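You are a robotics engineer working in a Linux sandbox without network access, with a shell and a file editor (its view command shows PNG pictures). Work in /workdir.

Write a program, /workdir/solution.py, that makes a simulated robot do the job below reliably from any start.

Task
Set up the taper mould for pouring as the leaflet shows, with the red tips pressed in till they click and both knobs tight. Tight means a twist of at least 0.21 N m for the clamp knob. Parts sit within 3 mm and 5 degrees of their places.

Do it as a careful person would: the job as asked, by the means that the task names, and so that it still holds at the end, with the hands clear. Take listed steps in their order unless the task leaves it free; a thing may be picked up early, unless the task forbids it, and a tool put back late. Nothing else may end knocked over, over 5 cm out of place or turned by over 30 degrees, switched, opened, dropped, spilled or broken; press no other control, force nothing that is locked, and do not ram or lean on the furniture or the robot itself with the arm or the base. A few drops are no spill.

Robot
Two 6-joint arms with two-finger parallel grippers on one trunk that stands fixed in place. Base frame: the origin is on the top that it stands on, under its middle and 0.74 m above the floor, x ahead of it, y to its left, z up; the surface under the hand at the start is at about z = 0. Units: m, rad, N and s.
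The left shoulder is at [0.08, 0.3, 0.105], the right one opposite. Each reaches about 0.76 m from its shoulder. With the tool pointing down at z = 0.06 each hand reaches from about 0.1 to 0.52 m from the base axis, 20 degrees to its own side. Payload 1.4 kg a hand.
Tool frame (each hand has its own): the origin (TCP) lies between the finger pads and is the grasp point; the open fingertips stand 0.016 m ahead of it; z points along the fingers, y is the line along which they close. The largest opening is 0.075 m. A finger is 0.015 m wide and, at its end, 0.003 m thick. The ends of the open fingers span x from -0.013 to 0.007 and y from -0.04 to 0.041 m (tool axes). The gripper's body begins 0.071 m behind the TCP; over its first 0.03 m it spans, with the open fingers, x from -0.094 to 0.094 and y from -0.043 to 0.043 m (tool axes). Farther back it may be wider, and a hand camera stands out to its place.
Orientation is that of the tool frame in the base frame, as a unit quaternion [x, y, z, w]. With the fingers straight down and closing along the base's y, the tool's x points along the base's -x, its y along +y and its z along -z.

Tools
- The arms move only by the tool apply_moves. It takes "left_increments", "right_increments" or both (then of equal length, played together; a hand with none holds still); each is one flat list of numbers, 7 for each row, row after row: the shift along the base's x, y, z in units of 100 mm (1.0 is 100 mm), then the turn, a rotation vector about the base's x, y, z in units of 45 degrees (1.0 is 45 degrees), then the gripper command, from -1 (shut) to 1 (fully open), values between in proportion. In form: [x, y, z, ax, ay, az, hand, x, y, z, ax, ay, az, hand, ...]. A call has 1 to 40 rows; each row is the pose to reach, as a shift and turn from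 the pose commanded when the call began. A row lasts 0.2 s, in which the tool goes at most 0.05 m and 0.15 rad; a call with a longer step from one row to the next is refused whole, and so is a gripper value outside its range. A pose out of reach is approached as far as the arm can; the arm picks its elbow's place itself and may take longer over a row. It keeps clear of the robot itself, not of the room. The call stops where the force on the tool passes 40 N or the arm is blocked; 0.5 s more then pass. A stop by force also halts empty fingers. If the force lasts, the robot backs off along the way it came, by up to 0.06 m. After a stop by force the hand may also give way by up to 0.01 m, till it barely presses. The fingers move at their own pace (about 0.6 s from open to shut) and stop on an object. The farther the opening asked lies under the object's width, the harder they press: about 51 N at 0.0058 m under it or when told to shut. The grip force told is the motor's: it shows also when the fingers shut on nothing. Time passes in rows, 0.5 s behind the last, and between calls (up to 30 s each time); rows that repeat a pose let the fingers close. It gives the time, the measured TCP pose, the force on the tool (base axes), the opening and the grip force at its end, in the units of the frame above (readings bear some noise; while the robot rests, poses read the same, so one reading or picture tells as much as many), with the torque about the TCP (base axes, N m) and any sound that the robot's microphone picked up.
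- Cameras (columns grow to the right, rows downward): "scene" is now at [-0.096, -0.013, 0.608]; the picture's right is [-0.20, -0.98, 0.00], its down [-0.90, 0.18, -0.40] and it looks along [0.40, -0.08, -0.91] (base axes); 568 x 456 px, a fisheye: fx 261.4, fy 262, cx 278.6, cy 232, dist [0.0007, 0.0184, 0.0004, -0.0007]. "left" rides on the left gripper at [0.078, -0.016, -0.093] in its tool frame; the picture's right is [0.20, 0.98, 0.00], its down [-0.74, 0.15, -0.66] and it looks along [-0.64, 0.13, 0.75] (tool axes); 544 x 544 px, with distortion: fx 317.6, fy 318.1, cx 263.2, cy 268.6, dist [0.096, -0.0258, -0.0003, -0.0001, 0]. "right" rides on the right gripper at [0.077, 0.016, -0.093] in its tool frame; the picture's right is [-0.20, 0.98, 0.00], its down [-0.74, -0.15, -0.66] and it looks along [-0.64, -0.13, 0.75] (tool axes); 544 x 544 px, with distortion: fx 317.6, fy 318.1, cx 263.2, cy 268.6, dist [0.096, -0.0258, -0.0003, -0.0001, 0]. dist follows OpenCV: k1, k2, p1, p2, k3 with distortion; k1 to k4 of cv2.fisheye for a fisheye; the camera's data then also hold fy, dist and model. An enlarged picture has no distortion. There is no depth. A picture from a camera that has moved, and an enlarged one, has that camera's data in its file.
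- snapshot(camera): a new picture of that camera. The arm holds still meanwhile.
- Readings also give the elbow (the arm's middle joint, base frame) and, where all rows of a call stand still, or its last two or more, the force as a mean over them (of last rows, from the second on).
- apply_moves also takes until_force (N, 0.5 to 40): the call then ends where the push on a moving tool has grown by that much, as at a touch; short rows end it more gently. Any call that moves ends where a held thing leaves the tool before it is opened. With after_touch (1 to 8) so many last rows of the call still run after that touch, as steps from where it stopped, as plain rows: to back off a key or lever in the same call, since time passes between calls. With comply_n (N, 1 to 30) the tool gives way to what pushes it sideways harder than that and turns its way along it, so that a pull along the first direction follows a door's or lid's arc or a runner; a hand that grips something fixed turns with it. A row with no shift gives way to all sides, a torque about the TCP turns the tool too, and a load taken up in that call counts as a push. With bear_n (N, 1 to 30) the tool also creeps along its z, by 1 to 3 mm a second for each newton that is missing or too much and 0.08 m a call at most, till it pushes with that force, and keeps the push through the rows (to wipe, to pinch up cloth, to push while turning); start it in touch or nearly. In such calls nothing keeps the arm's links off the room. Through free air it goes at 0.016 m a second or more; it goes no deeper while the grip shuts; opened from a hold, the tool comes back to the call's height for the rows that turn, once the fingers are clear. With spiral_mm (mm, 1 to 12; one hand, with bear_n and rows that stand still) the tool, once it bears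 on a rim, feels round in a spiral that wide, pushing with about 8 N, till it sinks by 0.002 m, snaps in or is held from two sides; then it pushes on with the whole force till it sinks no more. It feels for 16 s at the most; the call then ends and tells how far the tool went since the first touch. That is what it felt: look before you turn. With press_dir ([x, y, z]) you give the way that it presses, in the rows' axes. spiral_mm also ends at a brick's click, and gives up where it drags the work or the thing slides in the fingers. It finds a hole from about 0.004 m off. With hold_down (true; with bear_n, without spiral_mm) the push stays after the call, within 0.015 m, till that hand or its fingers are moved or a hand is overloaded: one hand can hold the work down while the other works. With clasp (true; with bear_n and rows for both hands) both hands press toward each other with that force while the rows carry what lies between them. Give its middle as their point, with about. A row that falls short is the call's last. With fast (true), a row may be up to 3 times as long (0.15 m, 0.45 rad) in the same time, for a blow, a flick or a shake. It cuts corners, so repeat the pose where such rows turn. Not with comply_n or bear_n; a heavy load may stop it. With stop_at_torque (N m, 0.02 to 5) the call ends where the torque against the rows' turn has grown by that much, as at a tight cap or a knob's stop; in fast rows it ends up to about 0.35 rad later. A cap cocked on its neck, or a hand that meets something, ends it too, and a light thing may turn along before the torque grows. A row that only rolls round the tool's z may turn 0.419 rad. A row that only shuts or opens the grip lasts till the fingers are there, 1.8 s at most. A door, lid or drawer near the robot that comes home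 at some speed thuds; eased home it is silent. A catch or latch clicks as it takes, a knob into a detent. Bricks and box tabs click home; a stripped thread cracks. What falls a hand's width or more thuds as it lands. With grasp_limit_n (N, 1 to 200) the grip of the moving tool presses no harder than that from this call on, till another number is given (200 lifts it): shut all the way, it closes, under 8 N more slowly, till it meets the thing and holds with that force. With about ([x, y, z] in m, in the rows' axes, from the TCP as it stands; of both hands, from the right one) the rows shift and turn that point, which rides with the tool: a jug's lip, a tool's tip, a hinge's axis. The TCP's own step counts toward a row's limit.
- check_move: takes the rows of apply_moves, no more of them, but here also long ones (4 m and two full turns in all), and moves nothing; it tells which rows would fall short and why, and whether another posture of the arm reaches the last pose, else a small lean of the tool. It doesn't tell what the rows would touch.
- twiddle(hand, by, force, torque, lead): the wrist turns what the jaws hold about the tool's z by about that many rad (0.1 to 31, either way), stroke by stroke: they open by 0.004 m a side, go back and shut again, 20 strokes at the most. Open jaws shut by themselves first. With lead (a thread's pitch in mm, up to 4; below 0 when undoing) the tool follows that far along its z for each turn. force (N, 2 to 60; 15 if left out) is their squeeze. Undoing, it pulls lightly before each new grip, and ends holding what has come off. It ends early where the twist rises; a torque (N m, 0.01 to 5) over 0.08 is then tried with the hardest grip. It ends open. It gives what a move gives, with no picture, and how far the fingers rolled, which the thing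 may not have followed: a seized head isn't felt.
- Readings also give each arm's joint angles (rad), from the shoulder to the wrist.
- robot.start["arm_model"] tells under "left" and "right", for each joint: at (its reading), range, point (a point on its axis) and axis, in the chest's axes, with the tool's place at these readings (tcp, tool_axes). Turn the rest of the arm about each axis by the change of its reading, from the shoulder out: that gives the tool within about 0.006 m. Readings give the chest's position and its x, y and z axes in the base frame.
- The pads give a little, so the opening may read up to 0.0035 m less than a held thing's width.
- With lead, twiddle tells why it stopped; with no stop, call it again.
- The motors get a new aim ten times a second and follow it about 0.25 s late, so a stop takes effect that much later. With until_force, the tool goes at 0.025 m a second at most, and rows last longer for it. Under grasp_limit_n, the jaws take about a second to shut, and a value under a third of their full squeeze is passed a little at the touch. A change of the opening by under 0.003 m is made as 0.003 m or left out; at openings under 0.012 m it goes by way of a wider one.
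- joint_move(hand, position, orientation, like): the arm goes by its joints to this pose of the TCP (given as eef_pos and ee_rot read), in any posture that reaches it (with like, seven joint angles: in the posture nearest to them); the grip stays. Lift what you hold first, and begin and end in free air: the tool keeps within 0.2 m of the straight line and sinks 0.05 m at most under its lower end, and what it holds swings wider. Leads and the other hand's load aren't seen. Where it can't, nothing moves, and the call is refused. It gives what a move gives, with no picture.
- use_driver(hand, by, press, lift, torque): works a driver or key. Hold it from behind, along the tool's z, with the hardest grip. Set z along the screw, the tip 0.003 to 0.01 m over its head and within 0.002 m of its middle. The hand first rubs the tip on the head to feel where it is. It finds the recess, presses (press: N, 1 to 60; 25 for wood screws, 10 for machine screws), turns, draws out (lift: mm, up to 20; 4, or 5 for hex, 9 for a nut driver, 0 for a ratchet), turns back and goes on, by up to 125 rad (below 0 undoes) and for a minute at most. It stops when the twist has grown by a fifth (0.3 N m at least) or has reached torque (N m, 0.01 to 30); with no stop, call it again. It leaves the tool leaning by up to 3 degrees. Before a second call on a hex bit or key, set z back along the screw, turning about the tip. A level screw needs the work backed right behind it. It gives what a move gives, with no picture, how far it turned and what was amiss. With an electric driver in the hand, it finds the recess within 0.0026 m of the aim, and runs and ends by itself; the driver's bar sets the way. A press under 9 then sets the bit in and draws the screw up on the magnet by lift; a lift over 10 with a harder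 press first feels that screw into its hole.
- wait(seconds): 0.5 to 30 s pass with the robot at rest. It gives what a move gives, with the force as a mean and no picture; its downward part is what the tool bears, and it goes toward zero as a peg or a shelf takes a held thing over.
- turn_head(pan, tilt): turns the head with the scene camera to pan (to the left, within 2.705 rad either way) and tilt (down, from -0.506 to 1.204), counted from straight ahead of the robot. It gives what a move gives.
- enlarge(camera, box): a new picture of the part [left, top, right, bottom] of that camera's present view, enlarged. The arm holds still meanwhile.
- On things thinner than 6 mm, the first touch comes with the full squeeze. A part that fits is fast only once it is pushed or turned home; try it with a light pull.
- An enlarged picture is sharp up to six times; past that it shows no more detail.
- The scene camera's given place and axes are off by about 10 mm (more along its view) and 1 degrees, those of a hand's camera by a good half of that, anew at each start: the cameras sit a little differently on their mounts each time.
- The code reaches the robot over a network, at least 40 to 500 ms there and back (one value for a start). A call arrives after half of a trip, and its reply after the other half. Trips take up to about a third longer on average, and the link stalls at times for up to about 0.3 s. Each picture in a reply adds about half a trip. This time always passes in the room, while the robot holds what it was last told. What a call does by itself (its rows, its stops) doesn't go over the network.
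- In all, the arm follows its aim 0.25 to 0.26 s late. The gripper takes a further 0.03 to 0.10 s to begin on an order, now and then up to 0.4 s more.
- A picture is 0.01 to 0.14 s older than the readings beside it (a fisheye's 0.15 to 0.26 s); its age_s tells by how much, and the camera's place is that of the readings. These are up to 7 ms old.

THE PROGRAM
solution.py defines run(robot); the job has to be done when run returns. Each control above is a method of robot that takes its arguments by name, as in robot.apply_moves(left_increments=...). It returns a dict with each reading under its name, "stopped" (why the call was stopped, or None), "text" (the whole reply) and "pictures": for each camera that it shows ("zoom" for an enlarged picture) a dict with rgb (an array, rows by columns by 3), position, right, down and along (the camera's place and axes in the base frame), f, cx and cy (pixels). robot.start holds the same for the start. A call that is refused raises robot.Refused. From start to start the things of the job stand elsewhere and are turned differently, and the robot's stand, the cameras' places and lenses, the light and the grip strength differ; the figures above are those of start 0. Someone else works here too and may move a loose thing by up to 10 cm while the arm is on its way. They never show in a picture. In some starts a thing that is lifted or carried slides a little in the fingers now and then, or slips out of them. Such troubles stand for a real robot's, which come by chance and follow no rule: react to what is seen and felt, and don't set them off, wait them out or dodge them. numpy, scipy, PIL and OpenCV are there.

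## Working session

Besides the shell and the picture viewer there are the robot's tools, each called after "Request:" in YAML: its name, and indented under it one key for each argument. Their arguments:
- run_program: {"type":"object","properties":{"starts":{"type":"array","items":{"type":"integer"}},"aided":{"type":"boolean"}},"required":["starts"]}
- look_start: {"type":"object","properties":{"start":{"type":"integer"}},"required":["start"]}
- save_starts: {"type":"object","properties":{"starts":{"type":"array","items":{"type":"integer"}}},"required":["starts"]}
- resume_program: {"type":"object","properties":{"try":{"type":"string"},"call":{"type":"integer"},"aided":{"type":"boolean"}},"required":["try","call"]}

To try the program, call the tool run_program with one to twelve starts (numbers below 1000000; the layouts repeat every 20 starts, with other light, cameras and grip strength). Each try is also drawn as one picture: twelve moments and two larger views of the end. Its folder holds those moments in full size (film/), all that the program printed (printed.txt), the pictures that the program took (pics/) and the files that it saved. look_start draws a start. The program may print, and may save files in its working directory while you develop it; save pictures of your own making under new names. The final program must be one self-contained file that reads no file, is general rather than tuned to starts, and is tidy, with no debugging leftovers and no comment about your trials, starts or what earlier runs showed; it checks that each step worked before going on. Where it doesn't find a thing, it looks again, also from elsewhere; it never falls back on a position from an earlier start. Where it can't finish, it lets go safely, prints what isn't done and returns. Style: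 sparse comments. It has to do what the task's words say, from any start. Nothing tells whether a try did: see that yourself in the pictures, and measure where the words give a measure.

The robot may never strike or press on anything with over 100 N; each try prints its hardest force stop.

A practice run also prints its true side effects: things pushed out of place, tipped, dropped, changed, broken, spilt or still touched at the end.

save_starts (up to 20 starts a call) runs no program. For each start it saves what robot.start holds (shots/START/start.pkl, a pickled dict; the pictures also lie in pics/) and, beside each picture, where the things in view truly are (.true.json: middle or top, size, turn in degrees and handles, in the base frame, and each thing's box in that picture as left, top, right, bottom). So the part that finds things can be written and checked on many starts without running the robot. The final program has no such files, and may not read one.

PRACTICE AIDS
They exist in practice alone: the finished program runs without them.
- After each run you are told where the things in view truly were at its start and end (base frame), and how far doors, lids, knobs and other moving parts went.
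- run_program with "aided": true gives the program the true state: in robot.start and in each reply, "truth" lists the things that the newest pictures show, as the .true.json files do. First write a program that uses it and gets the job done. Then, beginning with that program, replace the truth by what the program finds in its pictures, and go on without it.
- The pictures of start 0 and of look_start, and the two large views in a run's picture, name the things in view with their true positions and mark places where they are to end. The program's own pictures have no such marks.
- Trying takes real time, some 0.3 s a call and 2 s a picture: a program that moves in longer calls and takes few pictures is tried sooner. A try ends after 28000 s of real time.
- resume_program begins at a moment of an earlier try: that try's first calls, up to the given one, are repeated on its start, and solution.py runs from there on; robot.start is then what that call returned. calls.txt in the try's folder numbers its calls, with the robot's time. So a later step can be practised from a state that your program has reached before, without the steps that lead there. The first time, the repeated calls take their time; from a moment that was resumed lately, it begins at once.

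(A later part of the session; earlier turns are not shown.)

View /workdir/pics/m.png

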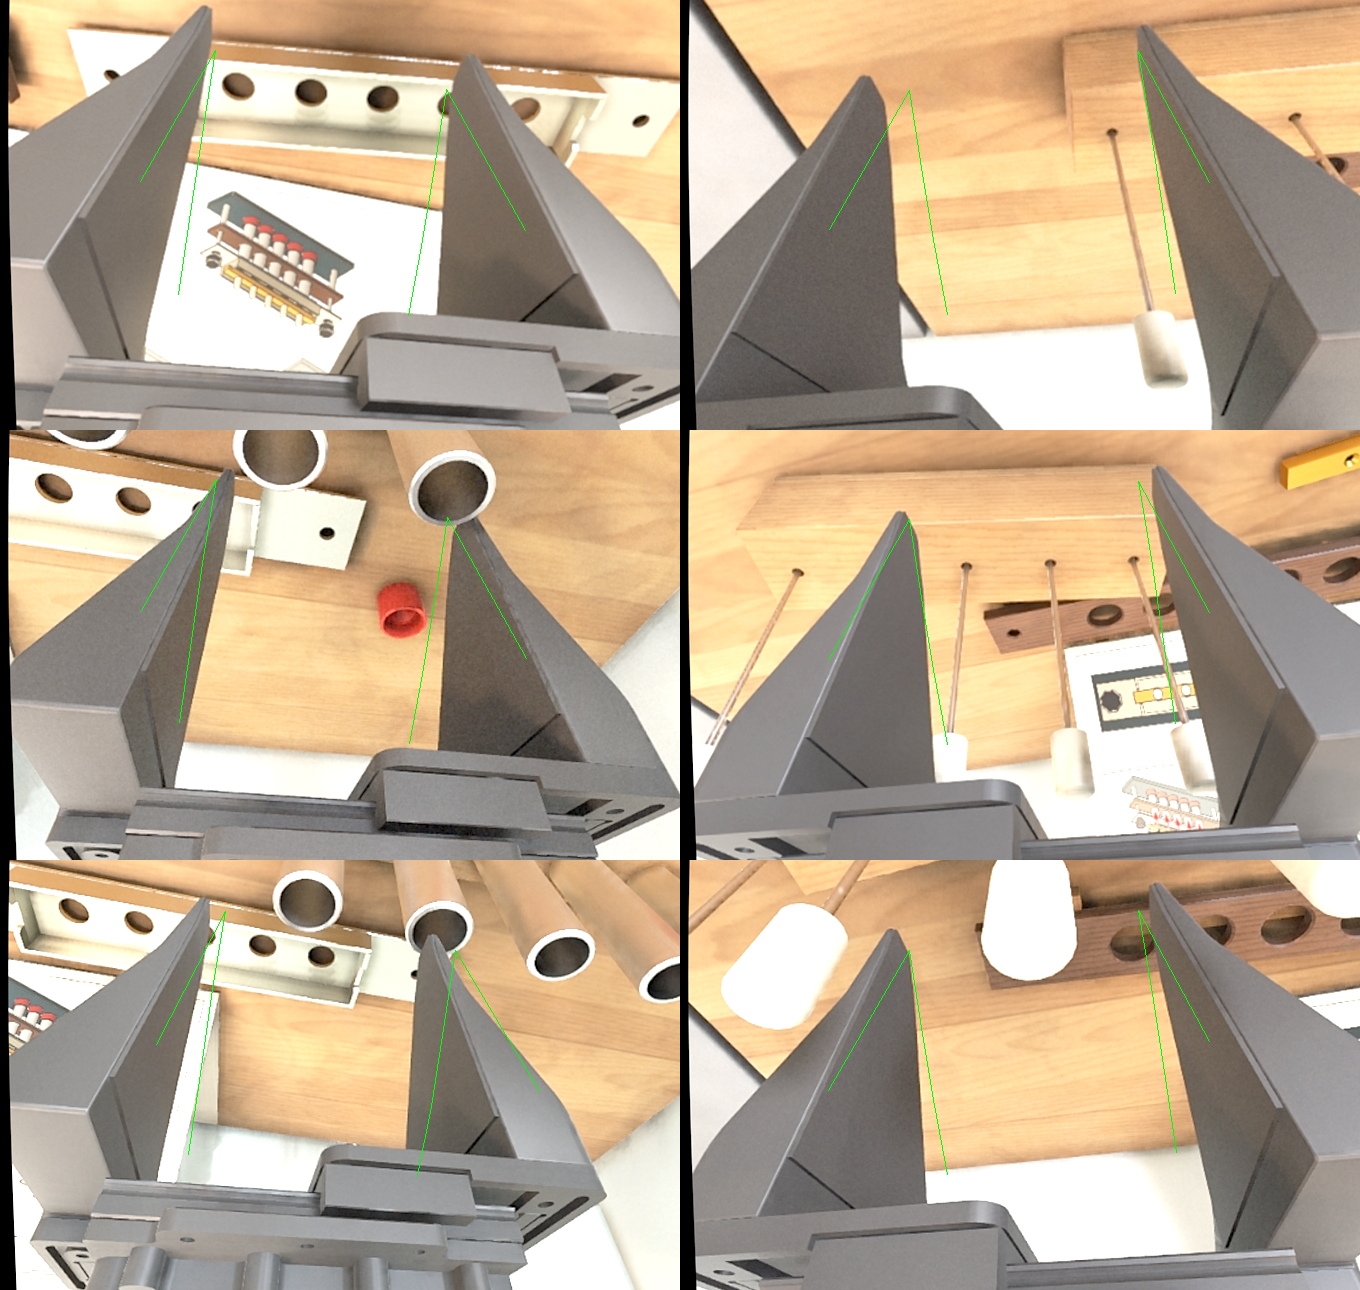

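```bash
cd /workdir && wc -l src/*.py dev/*.py && cat src/1_geo.py src/2_parts.py
```

```text
   210 src/1_geo.py
   217 src/2_parts.py
   254 src/3_vision.py
   156 src/4_arm.py
   189 src/5_room.py
   171 src/6_find.py
   303 src/7_job.py
  1630 dev/_sol.py
    15 dev/a7.py
    10 dev/build.py
    35 dev/carve.py
     6 dev/ed.py
   130 dev/hooks.py
    26 dev/m_base.py
    16 dev/m_base2.py
    28 dev/m_fing.py
    23 dev/m_k.py
    18 dev/m_k2.py
    34 dev/m_k3.py
    36 dev/m_kin.py
    28 dev/m_knob.py
    68 dev/m_parts.py
    10 dev/m_ramp.py
    89 dev/meas.py
    35 dev/rec.py
    24 dev/replay.py
    17 dev/res.py
    35 dev/simple.py
    15 dev/t1.py
    17 dev/t_balls.py
    17 dev/t_balls2.py
    21 dev/t_f.py
    18 dev/t_find.py
    16 dev/x.py
  3917 total
"""Sets up the taper mould: tips, brace, tubes, trough, knobs, bridge and pins, in the leaflet's order.

Edge models of the parts are fitted to the pictures. One Kalman filter holds the poses of the parts
together with the errors of the arms and cameras, so every look also calibrates the robot.
"""
import itertools
import math

import cv2
import numpy as np
from scipy import linalg, ndimage
from scipy.spatial.transform import Rotation

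# ---------------------------------------------------------------- geometry

MM, DEG = 0.001, math.pi / 180
UP = np.array([0.0, 0.0, 1.0])


def length(v):
    return np.linalg.norm(v, axis=-1)


def unit(v):
    return np.asarray(v, float) / np.maximum(length(v), 1e-12)[..., None]


def wrap(a, period=2 * math.pi):
    return (a + period / 2) % period - period / 2


def ramp(x, low, high):
    return np.clip((x - low) / (high - low), 0, 1)


def rot(v):
    return cv2.Rodrigues(np.asarray(v, float))[0]


def rotvec(R):
    return Rotation.from_matrix(R).as_rotvec()


def spin(axis, a):
    """Turns by the angles a about a coordinate axis."""
    R, i, j = np.zeros(np.shape(a) + (3, 3)), (axis + 1) % 3, (axis + 2) % 3
    R[..., axis, axis] = 1
    R[..., i, i] = R[..., j, j] = np.cos(a)
    R[..., j, i] = np.sin(a)
    R[..., i, j] = -R[..., j, i]
    return R


def pose(p=(0, 0, 0), R=np.eye(3)):
    T = np.zeros(np.shape(p)[:-1] + (4, 4))
    T[..., :3, :3], T[..., :3, 3], T[..., 3, 3] = R, p, 1
    return T


def flat(x, y, z=0.0, yaw=0.0):
    return pose((x, y, z), spin(2, yaw))


def inv(T):
    return pose(-T[:3, :3].T @ T[:3, 3], T[:3, :3].T)


def at(T, p):
    return np.asarray(p, float) @ T[:3, :3].T + T[:3, 3]


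def step(x):
    return pose(x[:3], rot(x[3:6]))


def unstep(T):
    return np.r_[T[:3, 3], rotvec(T[:3, :3])]


def adjoint(T):
    R = T[:3, :3]
    return np.block([[R, np.cross(T[:3, 3], R.T).T], [0 * R, R]])


def shifted(T, d):
    return pose(T[:3, 3] + d, T[:3, :3])


def turned(T, v, about):
    R = rot(v)
    return pose(about + R @ (T[:3, 3] - about), R @ T[:3, :3])


def backed(T, d):
    return shifted(T, -d * T[:3, 2])


def apart(A, B):
    """Distance and angle between two poses."""
    return length(A[:3, 3] - B[:3, 3]), length(rotvec(A[:3, :3] @ B[:3, :3].T))


def yaw_of(T):
    return math.atan2(T[1, 0], T[0, 0])


def tilt_of(T):
    return math.acos(np.clip(T[2, 2], -1, 1))


def aim(p, heading, lean):
    """Tool pose at p with level jaws; the fingers lean from straight down toward heading."""
    return pose(p, spin(2, heading) @ spin(1, math.pi - lean))


# ---------------------------------------------------------------- kinematics

SIDE = {"left": -1.0, "right": 1.0}
UPPER, FORE, CRANK, WRIST = 0.264, 0.25225, 0.2402, 0.074
TOOL = np.array([0.044, 0.0, 0.1663])
LOW = np.array([-2.583, -1.535, 0.035, -1.535, 0.035, -2.059])
HIGH = np.array([3.019, 2.059, 3.054, 1.535, 3.106, 2.059])
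PARK = np.array([0.0, -0.7, 1.6, 0.3, 1.57, 0.0])
WIDEST = 0.075


def root(hand):
    return np.array([0.06, -0.3 * SIDE[hand], 0.105])


def chain(hand, q):
    """Tool pose, a point on each joint's axis and that axis, for one or many postures."""
    s, q = SIDE[hand], np.moveaxis(q, -1, 0)
    swing, pitch = spin(2, s * q[0]), q[1] + q[2] + q[3]
    out, across, up = swing[..., 0], swing[..., 1], swing[..., 2]
    points = [root(hand) + 0 * out, root(hand) + 0.02 * out]
    for link, a in ((UPPER, q[1]), (FORE, q[1] + q[2] - CRANK), (WRIST, pitch)):
        points.append(points[-1] + link * (np.sin(a)[..., None] * out + np.cos(a)[..., None] * up))
    wrist = swing @ spin(1, pitch)
    R = wrist @ spin(0, s * (q[4] - math.pi / 2)) @ spin(2, s * q[5])
    axes = [s * up, across, across, across, s * wrist[..., 0], s * R[..., 2]]
    return pose(points[4] + R @ TOOL, R), np.stack(points + points[-1:], -2), np.stack(axes, -2)


def fk(hand, q):
    return chain(hand, q)[0]


def ik(hand, T, margin=0.0):
    """Joint angles for a tool pose, or None where it is out of reach."""
    s = SIDE[hand]
    w = T[:3, 3] - T[:3, :3] @ TOOL - root(hand)
    swing = math.atan2(w[1], w[0])
    M = spin(2, -swing) @ T[:3, :3]
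    pitch = math.atan2(M[0, 2], M[2, 2]) % (2 * math.pi)
    u = math.hypot(w[0], w[1]) - 0.02 - WRIST * math.sin(pitch)
    v = w[2] - WRIST * math.cos(pitch)
    c = (u * u + v * v - UPPER ** 2 - FORE ** 2) / (2 * UPPER * FORE)
    if abs(c) > 1 or abs(M[1, 2]) > 1:
        return None
    bend = math.acos(c)
    rise = math.atan2(u, v) - math.atan2(FORE * math.sin(bend), UPPER + FORE * c)
    q = np.array([s * swing, rise, bend + CRANK, wrap(pitch - rise - bend - CRANK),
                  math.pi / 2 - s * math.asin(M[1, 2]), s * math.atan2(M[1, 0], M[1, 1])])
    return q if (q > LOW + margin).all() and (q < HIGH - margin).all() and bend > 5 * margin else None


def torques(hand, q, force, point):
    """What a force at a point of the tool does to each joint."""
    T, points, axes = chain(hand, q)
    return np.cross(axes, at(T, point) - points) @ force


def own_weight(hand, q):
    T, points, axes = chain(hand, q)
    centres = np.array([points[1:3].mean(0), points[2:4].mean(0), points[4], at(T, (-0.04, 0, -0.09))])
    borne = np.array([[14, 10, 8, 7]] * 2 + [[0, 10, 8, 7], [0, 0, 8, 7]] + [[0, 0, 0, 7]] * 2)
    return -(np.cross(axes[:, None], centres - points[:, None])[..., 2] * borne).sum(1)


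def hand_balls():
    """Balls that fill the hand: x, y, z, radius, margin wanted (mm), and the side of a finger's ball."""
    balls = [(x, y, -70, 24, 5, 0) for x in (-78, -44, -12) for y in (-22, 22)]
    balls += [(-44, 0, z, 32, 6, 0) for z in (-110, -145, -175)] + [(x, 0, -109, 9, 5, 0) for x in (5, 30, 55)]
    for z in (14.5, 10, 4, -3, -11, -20, -30, -42, -58):
        r = np.interp(z, (-58, -40, -20, 0, 16), (11, 12.5, 9, 4, 1.5))
        back, front = np.interp(z, (-46, -32, -17, 0, 14), (-88, -60, -33, -21, -10)), min((16 - z) / 5, 12)
        balls += [(x, side * r, z, r, 0.5 + 0.06 * (16 - z), side)
                  for x in np.linspace(back + r, front - r, 3 if z > -25 else 4) for side in (-1, 1)]
    return np.array(balls) * [MM, MM, MM, MM, MM, 1]


HAND = hand_balls()
# Balls that fill the links: the link, how far along it and across it (mm), and the radius.
LINKS = np.array([(1, 40, 0, 44), (1, 90, 0, 34), (1, 135, 0, 32), (1, 180, 0, 33), (1, 225, 0, 40), (2, 0, 0, 50),
                  (2, 20, 35, 50), (2, 65, 45, 50), (2, 115, 34, 36), (2, 160, 22, 33), (2, 205, 11, 35),
                  (3, 0, 0, 44), (3, 40, 0, 40)])
RADII = np.r_[HAND[:, 3], 19 * MM, 36 * MM, LINKS[:, 3] * MM]
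FINGERS = np.flatnonzero(HAND[:, 5])
MARGINS = np.r_[HAND[:, 4], 5 * MM, 6 * MM, np.full(len(LINKS), 10 * MM)]


def arm_balls(hand, q, gap):
    """Centres of the balls of hand, camera, wrist motor and links."""
    T, points, axes = chain(hand, q)
    local = np.vstack([HAND[:, :3] + HAND[:, 5:] * [0, gap / 2, 0], (0.085, 0.016 * SIDE[hand], -0.103)])
    motor = points[..., 4:5, :] - 0.05 * SIDE[hand] * axes[..., 4:5, :]
    along = unit(np.diff(points, axis=-2))[..., LINKS[:, 0], :]
    links = points[..., LINKS[:, 0], :] + MM * (LINKS[:, 1:2] * along + LINKS[:, 2:3] * np.cross(along, axes[..., 1:2, :]))
    return np.concatenate([local @ np.swapaxes(T[..., :3, :3], -1, -2) + T[..., None, :3, 3], motor, links], -2)


# ---------------------------------------------------------------- the parts

# What marks the inner side of an edge, as weights on the relative change of red, green and blue.
CUES = np.array([(0, 0, 0), (0.58, 0.58, 0.58), (-0.58, -0.58, -0.58), (1, -0.8, -0.2), (-1, 0.2, 0.8),
                 (0.4, 0.6, -1)], np.float32)
ANY, LIGHT, DARK, RED, BLUE, GOLD = range(6)
FAR, NEAR = 1, -1
EDGE = np.dtype([("point", float, 3), ("along", float, 3), ("inward", float, 3), ("cue", int), ("weight", float),
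                 ("side", int)])


def edge_points(points, along, inward, cue, weight, side=0):
    edges = np.zeros(len(points), EDGE)
    for name, value in zip(EDGE.names, (points * MM, along, inward, cue, weight, side)):
        edges[name] = value
    return edges


class Shape:
    """Edges and solids in a part's own frame, given in millimetres; z is up from its foot."""

    def __init__(self):
        self.edges, self.rods, self.solids = np.zeros(0, EDGE), [], []

    def add(self, *columns):
        self.edges = np.concatenate([self.edges, edge_points(*columns)])
        return self

    def line(self, a, b, inward, cue, weight=1.0, side=0):
        a, b = np.array(a, float), np.array(b, float)
        n = round(1.8 * math.sqrt(length(b - a)))
        return self.add(a + (b - a) * ((np.arange(n) + 0.5) / n)[:, None], unit(b - a), inward, cue, weight, side)

    def frame(self, x, y, z, cue, weight=1.0, side=0):
        for s in (-1, 1):
            self.line((-x, s * y, z), (x, s * y, z), (0, -s, 0), cue, weight, side)
            self.line((s * x, -y, z), (s * x, y, z), (-s, 0, 0), cue, weight, side)
        return self

    def ring(self, x, z, r, cue, weight=1.0, side=0, lobes=0.0):
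        n = 56 if lobes else 8 + round(1.6 * r)
        a = (np.arange(n) + 0.5) * 2 * math.pi / n
        out = np.stack([np.cos(a), np.sin(a), 0 * a], 1)
        P = (r + lobes * np.cos(8 * a))[:, None] * out + [x, 0, z]
        return self.add(P, unit(np.roll(P, -1, 0) - np.roll(P, 1, 0)), -out, cue, weight, side)

    def rod(self, x, z0, z1, r, cue, weight=1.0):
        """The two sides of an upright cylinder."""
        self.rods.append((x, np.linspace(z0, z1, 4 + round((z1 - z0) / 6))[1:-1], r, cue, weight))
        return self

    def box(self, x0, x1, y0, y1, z0, z1):
        low, high = np.array([x0, y0, z0]) * MM, np.array([x1, y1, z1]) * MM
        self.solids.append(((low + high) / 2, (high - low) / 2, False))
        return self

    def drum(self, x, z0, z1, r, y=0.0):
        self.solids.append((np.array([x, y, (z0 + z1) / 2]) * MM, np.array([r, r, (z1 - z0) / 2]) * MM, True))
        return self

    def outline(self, eye):
        """The edges that face the eye."""
        facing = ((eye - self.edges["point"]) * self.edges["inward"]).sum(1)
        found = [self.edges[self.edges["side"] * facing >= 0]]
        for (x, zs, r, cue, weight), s in itertools.product(self.rods, (-1, 1)):
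            d = eye[:2] / MM - [x, 0]
            a = math.atan2(d[1], d[0]) + s * math.acos(r / max(length(d), r))
            out = np.array([math.cos(a), math.sin(a), 0])
            found.append(edge_points(r * out + [x, 0, 0] + zs[:, None] * UP, UP, -out, cue, weight))
        return np.concatenate(found)

    def hides(self, P, eye, grow):
        """Which points have a solid, grown by that much, between them and the eye."""
        D = np.where(np.abs(eye - P) < 1e-9, 1e-9, eye - P)
        hidden = np.zeros(len(P), bool)
        for centre, half, drum in self.solids:
            a, b = (centre - half - grow - P) / D, (centre + half + grow - P) / D
            enter, leave = np.maximum(np.minimum(a, b).max(1), 0), np.minimum(np.maximum(a, b).min(1), 1)
            if drum:
                o, d = (P - centre)[:, :2], D[:, :2]
                nearest = np.clip(-(o * d).sum(1) / (d * d).sum(1), enter, leave)
                leave = np.where(length(o + nearest[:, None] * d) < half[0] + grow, leave, -1)
            hidden |= enter < leave
        return hidden

    def distance(self, P):
        nearest = np.ones(len(P))
        for centre, half, drum in self.solids:
            d = np.abs(P - centre) - half
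            if drum:
                d = np.stack([length((P - centre)[:, :2]) - half[0], d[:, 2]], 1)
            nearest = np.minimum(nearest, length(np.maximum(d, 0)) + np.minimum(d.max(1), 0))
        return nearest

    def bounds(self):
        return (np.min([centre - half for centre, half, _ in self.solids], 0),
                np.max([centre + half for centre, half, _ in self.solids], 0))

    def skin(self):
        """A few points on the solids' surfaces."""
        points = []
        for centre, half, drum in self.solids:
            steps = [np.linspace(-h, h, 2 + int(h / 0.012)) * (0.8 if drum and k < 2 else 1) for k, h in enumerate(half)]
            points += [centre + p for p in itertools.product(*steps)]
        return np.array(points)


ROW, POSTS = (-80, -40, 0, 40, 80), (-148, 148)


def base_shape():
    s = Shape().box(-170, 170, -40, 40, 0, 12).frame(170, 40, 11.6, BLUE, 1, FAR).frame(170, 40, 0.4, BLUE, 0.6, NEAR)
    for x in POSTS:
        s.drum(x, 12, 66, 7).drum(x, 66, 132.5, 4).ring(x, 66, 7, LIGHT).rod(x, 14, 66, 7, ANY, 0.3)
        s.rod(x, 70, 122, 4, ANY, 0.3).rod(x, 123, 132, 4, LIGHT).ring(x, 132.5, 3, LIGHT, 1, FAR)
    for x in ROW:
        s.ring(x, 12, 16, DARK)
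    return s


def tip_shape():
    s = Shape().drum(0, 0, 24, 15.1).rod(0, 1, 23, 15.1, RED).ring(0, 24, 13.1, ANY, 0.7, NEAR)
    return s.ring(0, 23.4, 15.1, RED, 1, FAR).ring(0, 0.4, 15, RED, 0.7, NEAR)


def brace_shape():
    s = Shape().box(-165, 165, -21.7, 21.7, 0, 9).frame(165, 21.7, 8.8, ANY, 1, FAR)
    s.frame(165, 21.7, 8.8, LIGHT, 0.4, NEAR).frame(165, 21.7, 0.2, ANY, 0.4, NEAR)
    for x in POSTS:
        s.ring(x, 9, 4.6, DARK)
    for x in ROW:
        s.ring(x, 9, 12.5, DARK, 0.7)
    return s


def tube_shape():
    s = Shape().drum(0, 0, 99.2, 12).ring(0, 99.15, 12, LIGHT).ring(0, 100, 9.55, DARK)
    return s.rod(0, 2, 96, 12, ANY, 0.3).ring(0, 0.8, 11.9, ANY, 0.3, NEAR)


def trough_shape():
    s = Shape().box(-165, 165, -26, 26, 6, 10).box(-96, 96, -16, 16, 0, 6)
    for k in (-1, 1):
        s.box(-108, 108, k * 24.5 - 1.5, k * 24.5 + 1.5, 10, 28).box(k * 106.5 - 1.5, k * 106.5 + 1.5, -26, 26, 10, 27)
        s.line((k * 165, -26, 10), (k * 165, 26, 10), (-k, 0, 0), LIGHT).ring(k * 148, 10, 4.3, DARK)
        s.line((-108, k * 26, 27.8), (108, k * 26, 27.8), (0, -k, 0), LIGHT)
        s.line((-105, k * 23, 28), (105, k * 23, 28), (0, k, 0), LIGHT, 0.3)
        for y in (-26, 26):
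            s.line((k * 110, y, 9.8), (k * 165, y, 9.8), (0, -y / 26, 0), LIGHT)
            s.line((k * 108, y, 11), (k * 108, y, 27), (-k, 0, 0), ANY, 0.4)
    for x in ROW:
        s.ring(x, 10, 9, DARK)
    return s


def knob_shape():
    s = Shape().drum(0, 12, 25, 15.2).drum(0, 0, 12, 9).rod(0, 13, 24, 16.2, DARK, 0.4)
    return s.ring(0, 24.8, 15.3, DARK, 1, FAR, 0.85).ring(0, 12, 15.6, DARK, 0.6, NEAR, 0.85)


def bridge_shape():
    s = Shape().box(-114, 114, -8, 8, 0, 12).frame(114, 8, 12, GOLD, 1, FAR).frame(114, 8, 12, LIGHT, 1, NEAR)
    for x in ROW:
        s.ring(x, 12, 4.05, ANY, 0.7)
    return s


def pin_shape():
    s = Shape().drum(0, 134.6, 154, 7).drum(0, 0, 134.6, 1.4).rod(0, 135, 153, 7, LIGHT).rod(0, 0, 130, 1.4, ANY, 0.3)
    return s.ring(0, 153.7, 6.8, LIGHT, 1, FAR).ring(0, 134.8, 6.9, LIGHT, 1, NEAR)


def robot_shape():
    s = Shape().drum(0, 0, 90, 55).drum(-15, 90, 330, 42).drum(-60, 330, 700, 75)
    for y in (-300, 300):
        s.box(22, 98, y - 102, y + 102, 0, 6).drum(60, 0, 140, 46, y)
    return s


class Kind:
    """A sort of part. Lengths come in mm.

    period: the turn after which it looks the same; stand: the height of its foot where it waits;
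    holds: (x, z) of the places to grip it; draw: the lift that frees it; seats: (x, z) of its foot on its
    guide; ledges: the heights over its seat at which it can catch on the way down.
    """

    def __init__(self, name, shape, count=1, period=math.pi, stand=0, width=0, weight=0.0, holds=(), draw=12,
                 guide=None, seats=(), ledges=(), squeeze=45):
        self.name, self.shape, self.count, self.period, self.weight = name, shape, count, period, weight
        self.stand, self.width, self.draw, self.ledges = stand * MM, width * MM, draw * MM, [h * MM for h in ledges]
        self.holds, self.seats = ([np.array([x, 0, z]) * MM for x, z in pairs] for pairs in (holds, seats))
        self.guide, self.long, self.squeeze = guide, period == math.pi, squeeze
        self.low, self.high = shape.bounds()
        self.skin = shape.skin()


BASE = Kind("base", base_shape(), stand=2.8)
RACK = Kind("tube rack", Shape().box(-122, 122, -24, 24, 0, 10))
BLOCK = Kind("pin block", Shape().box(-116, 116, -26, 26, 0, 52))
TIP = Kind("tip", tip_shape(), 5, 0, width=31, weight=0.15, holds=[(0, 21)],
           guide=BASE, seats=[(x, 5.2) for x in ROW], ledges=[6.8], squeeze=14)
BRACE = Kind("brace", brace_shape(), stand=12, width=44, weight=0.7, holds=[(x, 5) for x in (0, -30, 30)],
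             guide=BASE, seats=[(0, 66)], ledges=[67])
TUBE = Kind("tube", tube_shape(), 5, 0, stand=10, width=24, weight=0.5, holds=[(0, 86), (0, 76)], draw=45,
            guide=BRACE, seats=[(x, -46) for x in ROW], ledges=[55, 10])
TROUGH = Kind("trough", trough_shape(), width=52, weight=2.5, holds=[(x, 21) for x in (0, -30, 30)],
              guide=BASE, seats=[(0, 114)], ledges=[13, 6])
KNOB = Kind("knob", knob_shape(), 2, math.pi / 4, width=31, weight=0.2, holds=[(0, 21)],
            guide=BASE, seats=[(x, 124) for x in POSTS], ledges=[9])
BRIDGE = Kind("bridge", bridge_shape(), width=16, weight=0.4, holds=[(x, 14) for x in (0, -40, 40, -75, 75)],
              guide=TROUGH, seats=[(0, 19)], ledges=[9])
PIN = Kind("pin", pin_shape(), 5, 0, stand=8, width=14, weight=0.1, holds=[(0, 147)], draw=52,
           guide=BRIDGE, seats=[(x, -123) for x in ROW], ledges=[135])
ORDER = (TIP, BRACE, TUBE, TROUGH, KNOB, BRIDGE, PIN)
```

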